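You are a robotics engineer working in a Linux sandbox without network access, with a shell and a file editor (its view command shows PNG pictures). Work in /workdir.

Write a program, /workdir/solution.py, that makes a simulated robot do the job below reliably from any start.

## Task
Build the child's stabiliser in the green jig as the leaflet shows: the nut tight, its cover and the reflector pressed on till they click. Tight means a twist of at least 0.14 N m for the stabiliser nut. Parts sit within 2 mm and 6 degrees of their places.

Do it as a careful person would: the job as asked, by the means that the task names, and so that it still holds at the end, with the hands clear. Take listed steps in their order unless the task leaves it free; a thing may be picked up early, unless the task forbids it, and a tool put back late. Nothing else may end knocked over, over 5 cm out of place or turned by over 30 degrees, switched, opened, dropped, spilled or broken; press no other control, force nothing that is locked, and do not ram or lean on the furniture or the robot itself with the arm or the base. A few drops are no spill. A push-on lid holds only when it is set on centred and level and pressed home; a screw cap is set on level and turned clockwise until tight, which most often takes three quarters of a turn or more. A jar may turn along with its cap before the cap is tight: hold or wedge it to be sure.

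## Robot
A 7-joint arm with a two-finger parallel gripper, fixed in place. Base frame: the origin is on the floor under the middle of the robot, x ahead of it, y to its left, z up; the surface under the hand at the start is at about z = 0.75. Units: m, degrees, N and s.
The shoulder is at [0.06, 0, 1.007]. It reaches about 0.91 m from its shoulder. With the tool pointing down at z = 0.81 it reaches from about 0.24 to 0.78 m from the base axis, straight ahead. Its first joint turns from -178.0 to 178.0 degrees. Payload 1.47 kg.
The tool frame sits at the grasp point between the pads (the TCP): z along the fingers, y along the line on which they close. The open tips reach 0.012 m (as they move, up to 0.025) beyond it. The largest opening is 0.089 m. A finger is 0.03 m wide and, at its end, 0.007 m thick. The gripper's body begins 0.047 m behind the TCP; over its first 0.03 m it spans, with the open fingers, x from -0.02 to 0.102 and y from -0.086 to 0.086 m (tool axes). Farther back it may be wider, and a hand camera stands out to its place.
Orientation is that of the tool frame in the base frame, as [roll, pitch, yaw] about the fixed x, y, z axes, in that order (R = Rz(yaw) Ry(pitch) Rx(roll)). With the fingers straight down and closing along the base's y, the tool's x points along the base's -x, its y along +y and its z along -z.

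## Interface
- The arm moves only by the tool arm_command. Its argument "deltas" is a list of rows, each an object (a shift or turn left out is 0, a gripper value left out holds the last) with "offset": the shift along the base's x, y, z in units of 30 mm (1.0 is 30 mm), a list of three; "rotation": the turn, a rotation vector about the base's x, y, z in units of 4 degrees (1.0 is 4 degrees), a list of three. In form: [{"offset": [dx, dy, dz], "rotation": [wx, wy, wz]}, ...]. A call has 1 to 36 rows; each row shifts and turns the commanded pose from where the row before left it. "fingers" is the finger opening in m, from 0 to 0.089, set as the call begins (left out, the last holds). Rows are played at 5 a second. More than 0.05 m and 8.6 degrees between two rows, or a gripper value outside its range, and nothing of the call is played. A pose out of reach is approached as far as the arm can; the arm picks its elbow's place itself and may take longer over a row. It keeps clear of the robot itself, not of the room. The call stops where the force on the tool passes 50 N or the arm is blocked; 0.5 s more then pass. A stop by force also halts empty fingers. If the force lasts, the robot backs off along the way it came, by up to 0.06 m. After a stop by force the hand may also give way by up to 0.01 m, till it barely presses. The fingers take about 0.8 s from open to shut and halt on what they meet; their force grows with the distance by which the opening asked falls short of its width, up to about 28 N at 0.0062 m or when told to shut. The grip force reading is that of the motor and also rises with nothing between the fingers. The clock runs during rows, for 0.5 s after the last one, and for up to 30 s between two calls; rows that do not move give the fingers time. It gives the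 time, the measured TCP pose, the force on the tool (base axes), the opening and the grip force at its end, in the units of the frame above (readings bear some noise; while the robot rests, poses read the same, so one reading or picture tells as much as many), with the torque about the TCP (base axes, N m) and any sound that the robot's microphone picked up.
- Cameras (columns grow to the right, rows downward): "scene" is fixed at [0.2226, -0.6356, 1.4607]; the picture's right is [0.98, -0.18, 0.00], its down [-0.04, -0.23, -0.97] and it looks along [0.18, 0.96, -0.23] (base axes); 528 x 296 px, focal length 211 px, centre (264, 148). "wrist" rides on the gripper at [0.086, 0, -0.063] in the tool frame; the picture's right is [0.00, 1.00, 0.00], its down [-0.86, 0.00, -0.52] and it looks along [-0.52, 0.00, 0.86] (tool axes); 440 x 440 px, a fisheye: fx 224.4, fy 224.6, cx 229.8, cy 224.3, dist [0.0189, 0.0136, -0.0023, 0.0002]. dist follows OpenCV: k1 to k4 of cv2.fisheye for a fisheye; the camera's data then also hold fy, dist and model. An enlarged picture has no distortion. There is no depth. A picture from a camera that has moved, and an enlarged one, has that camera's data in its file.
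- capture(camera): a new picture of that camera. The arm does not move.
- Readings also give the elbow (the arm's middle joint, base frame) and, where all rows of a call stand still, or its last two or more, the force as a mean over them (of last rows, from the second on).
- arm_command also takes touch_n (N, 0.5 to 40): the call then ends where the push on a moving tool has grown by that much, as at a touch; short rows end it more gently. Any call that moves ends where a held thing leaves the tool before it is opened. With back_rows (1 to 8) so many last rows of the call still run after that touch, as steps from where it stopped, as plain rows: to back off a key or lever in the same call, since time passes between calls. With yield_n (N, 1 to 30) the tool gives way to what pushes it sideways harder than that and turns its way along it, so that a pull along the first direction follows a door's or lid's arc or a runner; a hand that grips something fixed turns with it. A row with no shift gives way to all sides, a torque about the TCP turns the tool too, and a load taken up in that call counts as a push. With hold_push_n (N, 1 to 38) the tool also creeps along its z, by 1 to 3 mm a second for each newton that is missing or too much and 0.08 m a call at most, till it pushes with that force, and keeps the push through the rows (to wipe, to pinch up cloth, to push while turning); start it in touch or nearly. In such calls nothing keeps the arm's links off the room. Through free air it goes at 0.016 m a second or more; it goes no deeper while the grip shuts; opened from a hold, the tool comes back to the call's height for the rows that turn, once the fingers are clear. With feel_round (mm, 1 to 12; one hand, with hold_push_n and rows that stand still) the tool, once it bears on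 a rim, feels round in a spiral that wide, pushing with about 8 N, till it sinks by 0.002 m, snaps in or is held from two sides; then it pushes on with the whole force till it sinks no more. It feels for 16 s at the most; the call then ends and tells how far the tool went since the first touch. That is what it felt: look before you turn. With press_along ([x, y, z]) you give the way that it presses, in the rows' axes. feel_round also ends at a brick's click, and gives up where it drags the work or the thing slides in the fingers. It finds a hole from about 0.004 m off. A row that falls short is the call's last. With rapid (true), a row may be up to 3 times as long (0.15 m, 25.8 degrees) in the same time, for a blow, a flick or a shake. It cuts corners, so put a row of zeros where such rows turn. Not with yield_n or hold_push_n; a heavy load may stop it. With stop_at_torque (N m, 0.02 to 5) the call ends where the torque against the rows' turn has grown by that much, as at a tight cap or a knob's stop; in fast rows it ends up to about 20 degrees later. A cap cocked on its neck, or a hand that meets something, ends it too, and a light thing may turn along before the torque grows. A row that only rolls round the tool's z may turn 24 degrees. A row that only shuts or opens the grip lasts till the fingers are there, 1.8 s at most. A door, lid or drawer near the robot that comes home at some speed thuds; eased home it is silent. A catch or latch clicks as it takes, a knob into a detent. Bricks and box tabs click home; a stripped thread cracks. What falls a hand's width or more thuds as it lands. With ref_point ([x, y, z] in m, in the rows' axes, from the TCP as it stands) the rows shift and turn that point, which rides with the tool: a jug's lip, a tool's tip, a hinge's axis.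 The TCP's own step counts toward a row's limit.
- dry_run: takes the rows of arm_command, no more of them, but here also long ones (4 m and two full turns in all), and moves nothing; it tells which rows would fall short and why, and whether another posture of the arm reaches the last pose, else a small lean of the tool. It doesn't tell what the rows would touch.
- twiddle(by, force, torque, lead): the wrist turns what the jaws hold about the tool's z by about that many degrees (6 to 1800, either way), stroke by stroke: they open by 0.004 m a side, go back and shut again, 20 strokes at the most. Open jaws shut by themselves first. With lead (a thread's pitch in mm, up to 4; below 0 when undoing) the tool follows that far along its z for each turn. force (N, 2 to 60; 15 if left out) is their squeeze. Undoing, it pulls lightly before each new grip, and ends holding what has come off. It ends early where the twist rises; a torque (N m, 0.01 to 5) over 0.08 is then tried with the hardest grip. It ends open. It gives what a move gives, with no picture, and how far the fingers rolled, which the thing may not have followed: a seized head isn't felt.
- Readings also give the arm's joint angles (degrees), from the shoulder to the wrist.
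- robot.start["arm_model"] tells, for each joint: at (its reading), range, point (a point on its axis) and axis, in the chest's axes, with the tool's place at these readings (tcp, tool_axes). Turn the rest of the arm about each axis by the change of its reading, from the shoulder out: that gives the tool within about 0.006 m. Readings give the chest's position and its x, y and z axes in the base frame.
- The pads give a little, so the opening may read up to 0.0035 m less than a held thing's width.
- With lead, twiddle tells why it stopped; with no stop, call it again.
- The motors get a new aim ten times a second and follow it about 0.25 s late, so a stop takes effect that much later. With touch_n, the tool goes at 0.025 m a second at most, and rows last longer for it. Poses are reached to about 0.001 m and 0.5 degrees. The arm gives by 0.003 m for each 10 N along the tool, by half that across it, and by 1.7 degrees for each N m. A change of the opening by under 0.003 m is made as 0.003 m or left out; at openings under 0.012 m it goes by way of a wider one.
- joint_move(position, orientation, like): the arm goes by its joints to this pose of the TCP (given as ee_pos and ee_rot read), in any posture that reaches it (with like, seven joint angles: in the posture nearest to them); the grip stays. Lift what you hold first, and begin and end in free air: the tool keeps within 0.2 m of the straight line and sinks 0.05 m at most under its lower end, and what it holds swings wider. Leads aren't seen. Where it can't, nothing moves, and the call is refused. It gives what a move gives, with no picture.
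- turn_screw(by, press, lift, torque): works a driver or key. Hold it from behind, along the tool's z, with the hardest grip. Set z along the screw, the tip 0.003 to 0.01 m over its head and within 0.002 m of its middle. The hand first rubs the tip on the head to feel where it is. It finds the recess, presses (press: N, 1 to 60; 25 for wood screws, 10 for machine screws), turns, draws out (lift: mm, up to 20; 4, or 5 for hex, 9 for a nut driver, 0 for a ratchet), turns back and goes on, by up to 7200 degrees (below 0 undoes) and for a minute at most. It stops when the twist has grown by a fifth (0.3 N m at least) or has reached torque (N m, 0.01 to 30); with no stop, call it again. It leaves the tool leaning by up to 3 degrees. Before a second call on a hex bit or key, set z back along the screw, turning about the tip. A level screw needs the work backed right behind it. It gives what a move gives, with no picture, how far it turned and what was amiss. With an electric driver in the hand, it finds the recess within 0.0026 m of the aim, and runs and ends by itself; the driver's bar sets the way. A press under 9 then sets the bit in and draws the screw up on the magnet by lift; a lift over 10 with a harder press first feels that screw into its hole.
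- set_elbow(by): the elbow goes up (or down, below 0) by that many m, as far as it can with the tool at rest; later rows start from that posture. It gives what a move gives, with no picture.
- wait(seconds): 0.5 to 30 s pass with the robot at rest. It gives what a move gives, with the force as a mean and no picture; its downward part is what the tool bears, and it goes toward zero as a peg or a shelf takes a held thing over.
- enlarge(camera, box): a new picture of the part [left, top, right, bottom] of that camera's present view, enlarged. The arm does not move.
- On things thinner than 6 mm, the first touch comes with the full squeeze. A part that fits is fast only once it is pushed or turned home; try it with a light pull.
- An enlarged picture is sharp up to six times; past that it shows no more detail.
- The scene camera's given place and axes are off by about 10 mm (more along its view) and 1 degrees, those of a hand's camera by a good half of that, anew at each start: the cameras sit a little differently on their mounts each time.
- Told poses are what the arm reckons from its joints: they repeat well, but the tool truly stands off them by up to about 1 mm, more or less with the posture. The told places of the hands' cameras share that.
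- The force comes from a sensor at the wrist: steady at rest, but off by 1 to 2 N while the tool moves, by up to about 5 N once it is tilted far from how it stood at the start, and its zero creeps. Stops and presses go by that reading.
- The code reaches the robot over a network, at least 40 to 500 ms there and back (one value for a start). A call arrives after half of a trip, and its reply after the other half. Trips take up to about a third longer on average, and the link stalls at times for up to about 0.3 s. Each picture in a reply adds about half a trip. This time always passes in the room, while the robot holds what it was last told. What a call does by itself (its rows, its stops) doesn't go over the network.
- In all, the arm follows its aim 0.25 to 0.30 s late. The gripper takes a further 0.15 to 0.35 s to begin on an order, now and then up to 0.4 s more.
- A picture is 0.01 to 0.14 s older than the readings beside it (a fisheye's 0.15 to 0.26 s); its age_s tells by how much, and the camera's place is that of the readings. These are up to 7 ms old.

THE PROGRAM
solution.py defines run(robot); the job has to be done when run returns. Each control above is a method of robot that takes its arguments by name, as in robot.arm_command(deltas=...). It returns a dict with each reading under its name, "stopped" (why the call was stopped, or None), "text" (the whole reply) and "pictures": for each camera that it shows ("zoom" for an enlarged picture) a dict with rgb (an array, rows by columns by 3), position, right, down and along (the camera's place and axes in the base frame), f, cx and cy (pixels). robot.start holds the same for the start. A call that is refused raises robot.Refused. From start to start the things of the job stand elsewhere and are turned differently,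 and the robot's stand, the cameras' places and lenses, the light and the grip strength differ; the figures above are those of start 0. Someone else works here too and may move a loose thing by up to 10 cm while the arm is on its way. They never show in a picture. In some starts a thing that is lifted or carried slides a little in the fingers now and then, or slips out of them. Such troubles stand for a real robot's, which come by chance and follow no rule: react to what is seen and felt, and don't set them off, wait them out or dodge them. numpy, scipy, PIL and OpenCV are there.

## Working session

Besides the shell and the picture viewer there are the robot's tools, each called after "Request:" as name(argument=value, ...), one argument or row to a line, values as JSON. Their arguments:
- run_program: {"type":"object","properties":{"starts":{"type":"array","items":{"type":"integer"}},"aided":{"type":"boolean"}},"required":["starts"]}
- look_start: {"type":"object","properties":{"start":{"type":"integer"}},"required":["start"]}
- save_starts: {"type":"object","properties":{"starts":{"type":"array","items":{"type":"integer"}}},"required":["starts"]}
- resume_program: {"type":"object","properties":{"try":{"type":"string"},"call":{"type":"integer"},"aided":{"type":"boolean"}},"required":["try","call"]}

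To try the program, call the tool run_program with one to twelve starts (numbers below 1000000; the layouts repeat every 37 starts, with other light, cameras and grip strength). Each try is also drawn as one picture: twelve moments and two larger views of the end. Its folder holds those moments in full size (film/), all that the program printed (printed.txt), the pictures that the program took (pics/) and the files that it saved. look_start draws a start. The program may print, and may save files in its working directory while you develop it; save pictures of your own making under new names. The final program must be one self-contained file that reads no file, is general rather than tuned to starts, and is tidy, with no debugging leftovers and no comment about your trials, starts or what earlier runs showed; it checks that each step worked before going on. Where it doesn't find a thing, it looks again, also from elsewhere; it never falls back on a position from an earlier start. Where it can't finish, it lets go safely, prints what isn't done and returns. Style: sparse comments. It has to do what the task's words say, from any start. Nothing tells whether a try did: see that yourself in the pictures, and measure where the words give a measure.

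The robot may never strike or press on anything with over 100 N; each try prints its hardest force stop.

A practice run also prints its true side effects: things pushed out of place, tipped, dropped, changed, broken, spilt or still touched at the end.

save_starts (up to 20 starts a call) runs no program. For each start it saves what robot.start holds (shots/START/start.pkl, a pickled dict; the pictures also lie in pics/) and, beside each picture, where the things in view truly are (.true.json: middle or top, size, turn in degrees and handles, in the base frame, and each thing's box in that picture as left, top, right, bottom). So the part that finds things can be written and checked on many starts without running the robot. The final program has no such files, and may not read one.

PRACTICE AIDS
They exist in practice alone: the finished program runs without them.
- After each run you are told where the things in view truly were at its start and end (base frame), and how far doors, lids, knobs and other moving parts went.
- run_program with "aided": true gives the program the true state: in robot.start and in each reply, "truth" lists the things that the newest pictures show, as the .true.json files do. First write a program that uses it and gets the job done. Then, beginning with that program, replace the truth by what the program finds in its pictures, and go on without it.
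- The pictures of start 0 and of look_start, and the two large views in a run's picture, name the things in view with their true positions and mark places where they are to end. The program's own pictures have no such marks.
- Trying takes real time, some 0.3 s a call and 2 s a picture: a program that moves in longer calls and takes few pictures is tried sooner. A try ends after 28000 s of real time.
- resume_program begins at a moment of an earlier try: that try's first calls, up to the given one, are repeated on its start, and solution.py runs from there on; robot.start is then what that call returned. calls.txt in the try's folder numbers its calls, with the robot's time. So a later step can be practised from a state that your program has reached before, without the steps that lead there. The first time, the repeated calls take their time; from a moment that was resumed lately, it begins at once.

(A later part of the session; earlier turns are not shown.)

```bash
cd /workdir && ls && wc -l src/*.py dev.py chaos.py gen.py && cat mk.sh && cat src/a_core.py src/b_view.py
```

```text
ba.pkl
ba.py
base.py
c1.py
c2.py
c3.py
c4.py
c5.py
c6.py
c7.py
chaos.py
d1.py
d2.py
dev.py
ev.out
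ev.py
gen.py
j1.py
jigfit.pkl
lay.py
lg.sh
m2.py
m3.py
m4.py
m5.py
m6.py
m7.py
me.py
meas.py
mk.sh
mo.py
mont.py
off.py
p1.py
p2.py
p3.py
pics
runs
shots
solution.py
src
src_021
src_025
src_032
src_old
start0
sub.py
t1.py
t10.py
t11.py
t12.py
t13.py
t14.py
t15.py
t16.py
t17.py
t2.py
t3.py
t4.py
t5.py
t6.py
t7.py
t8.py
t9.py
x1.py
x2.py
   344 src/a_core.py
   203 src/b_view.py
    77 src/c_things.py
   315 src/c_units.py
   198 src/d_site.py
   192 src/e_find.py
   266 src/f_hand.py
   270 src/g_job.py
   118 dev.py
    15 chaos.py
    55 gen.py
  2053 total
#!/bin/bash
cd /workdir; cat src/[a-g]_*.py dev.py "$@" > solution.py; python3 -m pyflakes solution.py 2>/dev/null | grep -v redefinition | head
python3 -c "import ast;ast.parse(open('/workdir/solution.py').read())"
"""Builds the child's stabiliser in the green jig. Lengths are in mm, angles in degrees."""
from collections import namedtuple
from functools import lru_cache
from itertools import product

import cv2
import numpy as np
from scipy.optimize import least_squares
from scipy.spatial import cKDTree
from scipy.spatial.transform import Rotation

UP = np.array([0.0, 0.0, 1.0])
OPEN = 88.0


class Trouble(Exception):
    """A step did not work."""


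class Lost(Exception):
    """The job cannot be finished."""


# ---------------------------------------------------------------- geometry

def vec(*xs):
    return np.array(xs, float)


def norm(v):
    return np.linalg.norm(v, axis=-1)


def wrap(angle, period=360.0):
    return (angle + period / 2) % period - period / 2


def bearing(v):
    return np.degrees(np.arctan2(v[1], v[0]))


def turn(*rotvec):
    return cv2.Rodrigues(np.radians(vec(*rotvec)))[0]


def turn_of(R):
    return np.degrees(Rotation.from_matrix(R).as_rotvec())


class Frame:
    def __init__(self, p, R=np.eye(3)):
        self.p, self.R = np.array(p, float), R

    def __call__(self, *local):
        return np.asarray(local[0] if len(local) == 1 else local, float) @ self.R.T + self.p

    def __mul__(self, other):
        return Frame(self(other.p), self.R @ other.R)

    def local(self, points):
        return (points - self.p) @ self.R

    def inverse(self):
        return Frame(-self.p @ self.R, self.R.T)

    def moved(self, shift):
        return Frame(self.p + shift, self.R)

    @property
    def yaw(self):
        return bearing(self.R[:, 0])

    @property
    def lean(self):
        return np.degrees(np.arccos(np.clip(self.R[2, 2], -1, 1)))


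def upright(p, yaw=0.0):
    return Frame(p, turn(0, 0, yaw))


def tool_frame(p, yaw, tilt=0.0):
    """Fingers down with the camera towards yaw; a tilt swings the camera over the fingertips."""
    return Frame(p, turn(0, 0, yaw) @ turn(0, -tilt, 0) @ np.diag([1.0, -1.0, -1.0]))


def tool_angles(tool):
    yaw = wrap(bearing(tool.R[:, 1]) + 90)
    return yaw, np.degrees(np.arctan2(tool.R[2, 0], -tool.R[2, 2]))


def box_distance(points, middle, half):
    out = np.abs(points - middle) - half
    return norm(np.maximum(out, 0)) + np.minimum(out.max(-1), 0)


class Box:
    def __init__(self, x, y, z, frame=Frame((0, 0, 0))):
        self.span, self.frame = np.sort(vec(x, y, z)), frame
        self.middle, self.half = self.span.mean(1), np.ptp(self.span, axis=1) / 2

    def at(self, frame):
        return Box(*self.span, frame * self.frame)

    def distance(self, points):
        return box_distance(self.frame.local(points), self.middle, self.half)

    def hides(self, eye, points, margin=0.0):
        eye = self.frame.local(eye)
        way = self.frame.local(points) - eye + 1e-9
        a, b = (self.span[:, 0] - margin - eye) / way, (self.span[:, 1] + margin - eye) / way
        return np.maximum(np.minimum(a, b).max(-1), 0) < np.minimum(np.maximum(a, b).min(-1), 1)

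    def skin(self, step=6.0):
        axes = [np.linspace(lo, hi, int(np.ceil((hi - lo) / step)) + 1) for lo, hi in self.span]
        grid = np.stack(np.meshgrid(*axes), -1).reshape(-1, 3)
        return self.frame(grid[((grid == self.span[:, 0]) | (grid == self.span[:, 1])).any(1)])


def drum(radius, low, high):
    """Points on the wall and top of an upright cylinder."""
    rims = [(radius, z) for z in np.linspace(low, high, int((high - low) / 6) + 2)]
    rims += [(r, high) for r in np.arange(0.1, radius, 6)]
    return np.vstack([ring(r, z, int(r * 1.5) + 6)[:, :3] for r, z in rims])


# Outlines are rows of a point and its tangent.
def ring(radius, z, n=48, start=0.0, end=360.0, x=0.0):
    a = np.radians(start + (np.arange(n) + 0.5) * (end - start) / n)
    return np.c_[x + radius * np.cos(a), radius * np.sin(a), np.full(n, z), -np.sin(a), np.cos(a), np.zeros(n)]


def line(a, b, n=10):
    a, b = vec(*a), vec(*b)
    return np.c_[a + np.linspace(0.1, 0.9, n)[:, None] * (b - a), np.tile((b - a) / norm(b - a), (n, 1))]


def hexagon(flats, z):
    corners = ring(flats / 3 ** 0.5, z, 6)[:, :3]
    return np.vstack([line(corners[k - 1], corners[k], 8) for k in range(6)])


def facing(outline, eye):
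    """Which points of an anticlockwise outline lie on a wall that the eye sees."""
    return (np.cross(outline[:, 3:], UP) * (eye - outline[:, :3])).sum(1) > 0


def near_side(outline, eye):
    return outline[facing(outline, eye)]


def far_side(outline, eye):
    return outline[~facing(outline, eye)]


def flanks(radius, low, high, eye, n=12):
    """The two side lines of an upright cylinder."""
    away = np.hypot(eye[0], eye[1])
    if away < radius + 25:
        return np.zeros((0, 6))
    angles = np.radians(bearing(eye)) + vec(-1, 1) * np.arccos(radius / away)
    feet = radius * np.c_[np.cos(angles), np.sin(angles)]
    return np.vstack([line((*f, low), (*f, high), n) for f in feet])


# ---------------------------------------------------------------- the arm

def tip_depth(gap):
    """How far the fingertips reach beyond the tool's origin."""
    return np.sqrt(55.0 ** 2 - (gap / 2 - 9.0) ** 2) - 30.0


# The gripper's body, the wrist and the camera.
HAND_BODY = [Box((-22, 22), (-53, 53), (-78, -47)), Box((-28, 28), (-53, 53), (-95, -78)), Box((-39, 39), (-53, 53), (-160, -95)),
             Box((-62, -30), (-18, 18), (-130, -78)), Box((-48, 48), (-62, 62), (-300, -160)),
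             Box((66, 108), (-15, 15), (-88, -46)), Box((30, 90), (-7, 7), (-125, -70))]


@lru_cache(None)
def finger_boxes(gap, side=1):
    """A finger from its tip to its root, then its bent outer link in slices."""
    tip, inner = tip_depth(gap), gap / 2
    swing = np.radians(60.5) - np.arcsin((inner - 9) / 55)
    elbow = 35 + 55.5 * np.cos(swing), -91 + 55.5 * np.sin(swing)
    sizes = [(15.5, inner + 8, tip - 16, tip), (16, inner + 15, tip - 44, tip - 16), (17, inner + 24, -50, tip - 44)]
    cuts = np.linspace(-95, tip - 44, 8)
    for low, high in zip(cuts, cuts[1:]):
        outer = np.interp(np.clip(elbow[1], low, high), (-98, elbow[1] - 3, elbow[1] + 6, tip - 44), (46, elbow[0], elbow[0], inner + 19))
        sizes.append((9, outer + 1, low, high))
    return [Box((-x, x), (side * inner, side * outer), z) for x, outer, *z in sizes]


@lru_cache(None)
def half_hand(gap):
    """The middles and half sizes of the boxes on one side of the hand."""
    boxes = finger_boxes(gap) + HAND_BODY
    return np.array([box.middle for box in boxes]), np.array([box.half for box in boxes])


class Arm:
    def __init__(self, robot):
        self.robot, self.clicks = robot, 0
        self.read(robot.start)
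        self.aim = self.tool
        model = robot.start["arm_model"]
        chest = vec(*robot.start["chest position"]) * 1000
        self.zero, self.limits = vec(*model["at"]), np.array(model["range"])
        self.pivots = np.array(model["point"]) * 1000 + chest
        self.axes = np.array(model["axis"]) / norm(np.array(model["axis"]))[:, None]
        self.home = Frame(vec(*model["tcp"]) * 1000 + chest, self.tool.R)
        self.shoulder = self.pivots[0]

    def read(self, reply):
        self.reply = reply
        self.tool = Frame(vec(*reply["ee_pos"]) * 1000, Rotation.from_euler("xyz", reply["ee_rot"], degrees=True).as_matrix())
        self.gap = reply["finger_gap"] * 1000
        self.force = vec(*reply["wrist_force"])
        self.joints = vec(*reply["joint angles"])
        self.clicks += any(sound in str(reply.get("heard")) for sound in ("snap", "click"))
        return reply

    def forward(self, joints):
        chain, pivots, axes = Frame((0, 0, 0)), [], []
        for pivot, axis, angle in zip(self.pivots, self.axes, joints - self.zero):
            pivots.append(chain(pivot))
            axes.append(chain.R @ axis)
            R = turn(*axis * angle)
            chain = chain * Frame(pivot - R @ pivot, R)
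        return chain * self.home, np.array(pivots), np.array(axes)

    def wrist_roll(self, tool):
        return wrap(bearing(tool.p - self.shoulder) - tool_angles(tool)[0])

    def wrist_point(self, tool):
        flange = tool(0, 0, -247)
        out = flange - self.shoulder
        out -= tool.R[:, 2] * (out @ tool.R[:, 2])
        return flange - 76 * out / norm(out)

    def stretch(self, tool):
        return norm(self.wrist_point(tool) - self.shoulder)

    def wrist_angles(self, tool):
        """About how the last three joints stand for this pose, with the elbow up."""
        out = self.wrist_point(tool) - self.shoulder
        span = norm(out)
        droop = np.degrees(np.arccos(np.clip((351 ** 2 + span ** 2 - 298 ** 2) / (702 * span), -1, 1)) - np.arcsin(out[2] / span)) + 12.75
        along, aside, above = tool.R[:, 2] @ turn(0, 0, bearing(out)) @ turn(0, droop, 0)
        hinge = np.cross(turn(0, 0, bearing(out)) @ turn(0, droop, 0)[:, 0], tool.R[:, 2]) @ tool.R
        return np.degrees([np.arctan2(aside, -above), np.arccos(along), np.arctan2(-hinge[0], -hinge[1])])

    def reaches(self, tool, slack=0):
        twist, bend, roll = self.wrist_angles(tool)
        return 230 - slack < self.stretch(tool) < 641 + slack / 4 and abs(self.wrist_roll(tool)) < 158 + slack \
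            and abs(twist) < 95 + slack and bend > 24 - slack and abs(roll) < 160 + slack and tool_angles(tool)[1] < 72 + slack / 4

    def tangled(self):
        return abs(self.joints[6] - self.wrist_angles(self.tool)[2]) > 60 or self.joints[5] < 5

    def raise_elbow(self):
        """The arm lets its elbow sink sideways to spare the wrist, which brings the forearm near the bench."""
        elbow, wrist = self.forward(self.joints)[1][3:5] - self.shoulder
        if abs(np.cross(wrist, elbow)[2]) / norm(wrist[:2]) > 120 and elbow[2] < 170:
            self.read(self.robot.set_elbow(by=0.25))

    def pulled_in(self, tool):
        inward = (self.shoulder - tool.p) * (1, 1, 0)
        for _ in range(4):
            tool = tool.moved(inward / norm(inward) * max(0, self.stretch(tool) - 640) * 1.2)
        return tool

    def posture(self, tool):
        """Joint angles for the pose with the elbow up."""
        joints = vec(bearing(tool.p - self.shoulder), 20, 0, 90, 0, 70, self.wrist_roll(tool))
        for _ in range(40):
            now, pivots, axes = self.forward(joints)
            miss = np.r_[tool.p - now.p, 300 * np.radians(turn_of(tool.R @ now.R.T))]
            J = np.r_[np.cross(axes, now.p - pivots).T, 300 * axes.T]
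            step = np.degrees(J.T @ np.linalg.solve(J @ J.T + 100 * np.eye(6), miss))
            joints = np.clip(joints + step * min(1, 20 / (np.abs(step).max() + 1e-9)), *self.limits.T)
        return joints

    def swing_to(self, tool):
        angles = Rotation.from_matrix(tool.R).as_euler("xyz", degrees=True)
        self.read(self.robot.joint_move(position=(tool.p / 1000).tolist(), orientation=angles.tolist(),
                                        like=self.posture(tool).tolist()))
        self.aim = self.tool

    def between(self, a, b, step, angle=8.0):
        """Poses from a to b that turn the way round the wrist allows."""
        (yaw_a, tilt_a), (yaw_b, tilt_b) = tool_angles(a), tool_angles(b)
        sweep = wrap(bearing(b.p - self.shoulder) - bearing(a.p - self.shoulder)) - self.wrist_roll(b) + self.wrist_roll(a)
        n = int(max(norm(b.p - a.p) / step, np.hypot(sweep, tilt_b - tilt_a) / angle)) + 1
        return [tool_frame(a.p + (b.p - a.p) * k / n, yaw_a + sweep * k / n, tilt_a + (tilt_b - tilt_a) * k / n)
                for k in range(1, n)] + [b]

    def play(self, steps, **options):
        """Runs steps of shift and turn; tells whether they all ran."""
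        rows = []
        for shift, spin in steps:
            n = int(max(norm(shift) / 49, norm(spin) / 8.5)) + 1
            rows += [{"offset": (shift / n / 30).tolist(), "rotation": (spin / n / 4).tolist()}] * n
        for k in range(0, len(rows), 36):
            if self.read(self.robot.arm_command(deltas=rows[k:k + 36], **options))["stopped"]:
                self.aim = self.tool
                return False
        # The tool scatters round its aim, so each reading corrects the aim only in part.
        miss = self.tool.p - self.aim.p - sum(shift for shift, _ in steps)
        self.aim = self.tool.moved(-0.7 * miss * (norm(miss) < 2))
        return True

    def follow(self, poses, **options):
        steps = [(b.p - a.p, turn_of(b.R @ a.R.T)) for a, b in zip([self.aim] + poses, poses)]
        return self.play(steps + still(2), **options)

    def move(self, tool, step=35.0, **options):
        return self.follow(self.between(self.aim, tool, step), **options)

    def shift(self, by, step=20.0, **options):
        n = int(norm(by) / step) + 1
        return self.play([(by / n, np.zeros(3))] * n + still(2), **options)

    def fingers(self, gap):
        rows = 4 + int(abs(gap - self.gap) / 20)
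        self.play(still(rows), fingers=min(gap, OPEN) / 1000)

    def twiddle(self, **options):
        """Turns what is between the fingers, then draws them off it and unwinds the wrist."""
        reply = self.read(self.robot.twiddle(**options))
        self.aim = self.tool
        self.shift(UP * 25)
        excess = self.joints[6] - np.clip(self.joints[6], -100, 100)
        rows = int(abs(excess) / 8) + 1
        self.play([(np.zeros(3), UP * excess / rows)] * rows + still(2))
        return reply

    def rest(self):
        self.read(self.robot.wait(seconds=0.5))


def still(rows):
    return [(np.zeros(3), np.zeros(3))] * rows


# ---------------------------------------------------------------- pictures

class View:
    """A picture from the hand camera, whose told place is corrected by the mount error."""

    def __init__(self, picture, tool, gap, error):
        self.rgb = picture["rgb"]
        self.smooth = cv2.GaussianBlur(self.rgb.astype(np.float32), (0, 0), 0.8)
        u, _, v = np.linalg.svd(np.c_[picture["right"], picture["down"], picture["along"]])
        self.told = Frame(vec(*picture["position"]) * 1000, u @ v)
        self.focal = vec(picture["f"], picture.get("fy", picture["f"]))
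        self.centre = vec(picture["cx"], picture["cy"]) - 0.5
        self.dist = picture.get("dist")
        self.tool, self.gap = tool, gap
        self.eye = self.told * error

    def project(self, points, eye=None):
        d = (eye or self.eye).local(points)
        if self.dist is None:
            return d[..., :2] / np.maximum(d[..., 2:], 1e-3) * self.focal + self.centre
        r = norm(d[..., :2])[..., None] + 1e-9
        t = np.arctan2(r, d[..., 2:])
        return d[..., :2] / r * t * np.polyval([*self.dist[::-1], 1], t * t) * self.focal + self.centre

    def sample(self, image, pixels):
        flat = pixels.reshape(-1, pixels.shape[-2], 2).astype(np.float32)
        values = cv2.remap(image, flat, None, cv2.INTER_LINEAR, borderMode=cv2.BORDER_REPLICATE)
        return values.reshape(pixels.shape[:-1] + image.shape[2:])

    def shows(self, points, boxes=(), margin=1.0):
        pixels = self.project(points)
        seen = ((pixels > 3) & (pixels < vec(*self.rgb.shape[1::-1]) - 4)).all(-1)
        if self.dist is not None:
            seen &= norm(pixels - self.centre) < 225
        for box in finger_boxes(round(self.gap))[:3] + finger_boxes(round(self.gap), -1)[:3] + HAND_BODY[:1]:
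            seen &= ~box.at(self.tool).hides(self.eye.p, points, margin)
        for box in boxes:
            seen &= ~box.hides(self.eye.p, points)
        return seen

    def scale(self, point):
        """Pixels to the millimetre at this point."""
        return self.focal[0] / (norm(point - self.eye.p) if self.dist is not None else self.eye.local(point)[2])

    def slopes(self, blur):
        brightness = self.smooth.mean(2, keepdims=True) + 60
        dx, dy = (cv2.Sobel(self.smooth, cv2.CV_32F, *order) / 8 * 150 / brightness for order in ((1, 0), (0, 1)))
        return cv2.GaussianBlur(np.dstack([(dx * dx).sum(2), (dx * dy).sum(2), (dy * dy).sum(2)]), (0, 0), blur)

    def ray(self, pixels):
        """The directions of an enlarged picture's pixels."""
        flat = (pixels - self.centre) / self.focal
        return np.concatenate([flat, np.ones_like(flat[..., :1])], -1) @ self.eye.R.T

    def steps_across(self, points, tangents, reach):
        """The picture's colour steps along the outline's normals, out to reach pixels."""
        pixels = self.project(points)
        along = self.project(points + 0.1 * tangents) - pixels
        along /= norm(along)[:, None] + 1e-9
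        across = along[:, ::-1] * (1, -1)
        offsets = np.arange(-np.ceil(reach) - 1.5, np.ceil(reach) + 2, 0.5)
        lines = pixels[:, None] + offsets[:, None] * across[:, None]
        colour = sum(self.sample(self.smooth, lines + k * along[:, None]) for k in (-1.5, 0, 1.5)) / 3
        steps = norm(colour[:, 2:] - colour[:, :-2]) * 150 / (colour[:, 1:-1].mean(2) + 60)
        return pixels, across, offsets[1:-1], steps

    def edges(self, points, tangents, reach):
        """The nearest strong edge across each point: its pixel, normal and weight."""
        reach = max(2.0, reach * self.scale(points.mean(0)))
        pixels, across, offsets, steps = self.steps_across(points, tangents, reach)
        mid = steps[:, 1:-1]
        peak = (mid >= steps[:, 2:]) & (mid >= steps[:, :-2])
        k = np.argmax(peak * np.sqrt(mid) * np.exp(-0.5 * (offsets[1:-1] / reach) ** 2), 1)
        row = np.arange(len(k))
        a, b, c = steps[row, k], steps[row, k + 1], steps[row, k + 2]
        offset = offsets[k + 1] + 0.25 * (a - c) / np.minimum(a - 2 * b + c, -1e-6)
        return pixels + offset[:, None] * across, across, peak[row, k] * np.clip((b - 2) / 6, 0, 1)

    def outline(self, shape, frame, boxes=()):
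        edges = shape(frame.local(self.eye.p))
        return edges[self.shows(frame(edges[:, :3]), boxes)]


def rank(views, shape, frames, shifts, boxes=(), blur=0.0, bar=None):
    """Scores the frames, each with the shift that lays the shape on the most edges. With a bar, each
    point of the outline adds what it scores over that, so that a fuller outline counts for more."""
    scores = np.zeros((len(frames), len(shifts)))
    for view in views:
        tensor = view.slopes(max(1.0, blur * view.scale(frames[0].p)))
        for score, frame in zip(scores, frames):
            edges = view.outline(shape, frame, boxes)
            if len(edges) < 12:
                continue
            points = frame(edges[:, :3])
            along = view.project(points + 0.1 * edges[:, 3:] @ frame.R.T) - view.project(points)
            u, v = (along / (norm(along)[:, None] + 1e-9)).T
            t = view.sample(tensor, view.project(points + shifts[:, None]))
            across = np.sqrt(np.maximum(t[..., 0] * v * v - 2 * t[..., 1] * u * v + t[..., 2] * u * u, 0))
            lengthwise = np.sqrt(np.maximum(t[..., 0] + t[..., 2] - across ** 2, 0))
            hits = np.tanh(np.maximum(across - 1.5 * lengthwise, 0) / (3 if blur else 6))
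            score += hits.mean(1) if bar is None else (hits - bar).sum(1)
    return [frames[k].moved(shifts[scores[k].argmax()]) for k in np.argsort(-scores.max(1), kind="stable")]


def search(view, shape, frames, shifts, boxes=()):
    return rank([view], shape, frames, shifts, boxes)[0]


def spins(frame, angles, pivot=None, axis=UP):
    """The frame turned by each of the angles about an axis through the pivot."""
    pivot = frame.p if pivot is None else pivot
    return [Frame(pivot, turn(*axis * angle)) * frame.moved(-pivot) for angle in angles]


def grid_of(reach, step, a=(1, 0, 0), b=(0, 1, 0)):
    line_ = np.arange(-int(reach / step), int(reach / step) + 1) * step
    return np.array([i * vec(*a) + j * vec(*b) for i in line_ for j in line_])


def cube_of(reach, step):
    return np.array(list(product(np.arange(-int(reach / step), int(reach / step) + 1) * step, repeat=3)))


def softened(misses, width):
    return np.sign(misses) * width * np.sqrt(np.log1p((misses / width) ** 2))


def match(view, shape, frame, reach, boxes=()):
    """Pairs the outline with edges; gives a function for their distance in mm, and their weights."""
    edges = view.outline(shape, frame, boxes)
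    if len(edges) < 8:
        return (lambda frame, eye=None: np.zeros(0)), np.zeros(0)
    pixels, across, weight = view.edges(frame(edges[:, :3]), edges[:, 3:] @ frame.R.T, reach)
    scale = view.scale(frame(edges[:, :3].mean(0)))
    return (lambda frame, eye=None: ((view.project(frame(edges[:, :3]), eye) - pixels) * across).sum(1) / scale), weight


def fit(views, shape, frame, slack, reaches=(1.0, 0.5, 0.3), boxes=(), axes=np.eye(3), prior=None):
    """Lays the shape on the pictures' edges. The slack is the doubt in each shift and turn along the
    axes. Gives the frame and the share of the outline that was found."""
    slack, prior = vec(*slack), prior or frame

    def posed(x):
        return Frame(prior.p + axes @ (x[:3] * slack[:3]), turn(*axes @ (x[3:] * slack[3:])) @ prior.R)

    x = np.r_[(frame.p - prior.p) @ axes, turn_of(frame.R @ prior.R.T) @ axes] / np.maximum(slack, 1e-9) * (slack > 0)
    for reach in reaches:
        pairs = [match(view, shape, posed(x), reach, boxes) for view in views]
        x = least_squares(lambda x: np.concatenate(
            [softened(miss(posed(x)), reach / 2) * weight / 0.25 for miss, weight in pairs] + [x]), x, method="lm").x
    hits = np.concatenate([(np.abs(miss(posed(x))) < max(0.3, 0.8 / view.scale(frame.p))) * weight
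                           for view, (miss, weight) in zip(views, pairs)])
    return posed(x), hits.mean() if len(hits) else 0.0


def ramp(x, low, high):
    return np.clip((x - low) / (high - low), 0, 1)


def tints(rgb):
    """Redness, yellowness and brightness on a log scale."""
    r, g, b = np.moveaxis(np.log(rgb.astype(np.float32) + 10), -1, 0)
    return r - g, g - b, (r + g + b) / 3


def ground(centre, yaw, half_x, half_y, step):
    """A level grid of points."""
    x, y = np.meshgrid(np.arange(-half_x, half_x + step / 2, step), np.arange(-half_y, half_y + step / 2, step))
    return upright(centre, yaw)(np.dstack([x, y, 0 * x]))


class Camera:
    def __init__(self, arm):
        self.arm = arm
        self.error = Frame((0, 0, 0))
        self.mounts = []
        self.lens = self.view(arm.robot.start["pictures"]["wrist"])

    def view(self, picture):
        view = View(picture, self.arm.tool, self.arm.gap, self.error)
        if len(self.mounts) < 40:
            self.mounts.append(self.arm.tool.inverse() * view.told)
            R = Rotation.from_matrix([m.R for m in self.mounts]).mean().as_matrix()
            self.told_mount = Frame(np.mean([m.p for m in self.mounts], 0), R)
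        view.tool = view.told * self.told_mount.inverse()
        return view

    @property
    def mount(self):
        return self.told_mount * self.error

    def wide(self):
        return self.view(self.arm.robot.capture(camera="wrist")["pictures"]["wrist"])

    def close(self, point, radius):
        """An enlarged picture of the ball of this radius round the point."""
        eye = self.arm.tool * self.mount
        half = np.clip(self.lens.focal[0] * np.arctan(radius / norm(point - eye.p)), 32, 130)
        x, y = np.clip(self.lens.project(point, eye), half, vec(*self.lens.rgb.shape[1::-1]) - half)
        box = [float(c) for c in (x - half, y - half, x + half, y + half)]
        return self.view(self.arm.robot.enlarge(camera="wrist", box=box)["pictures"]["zoom"])
```

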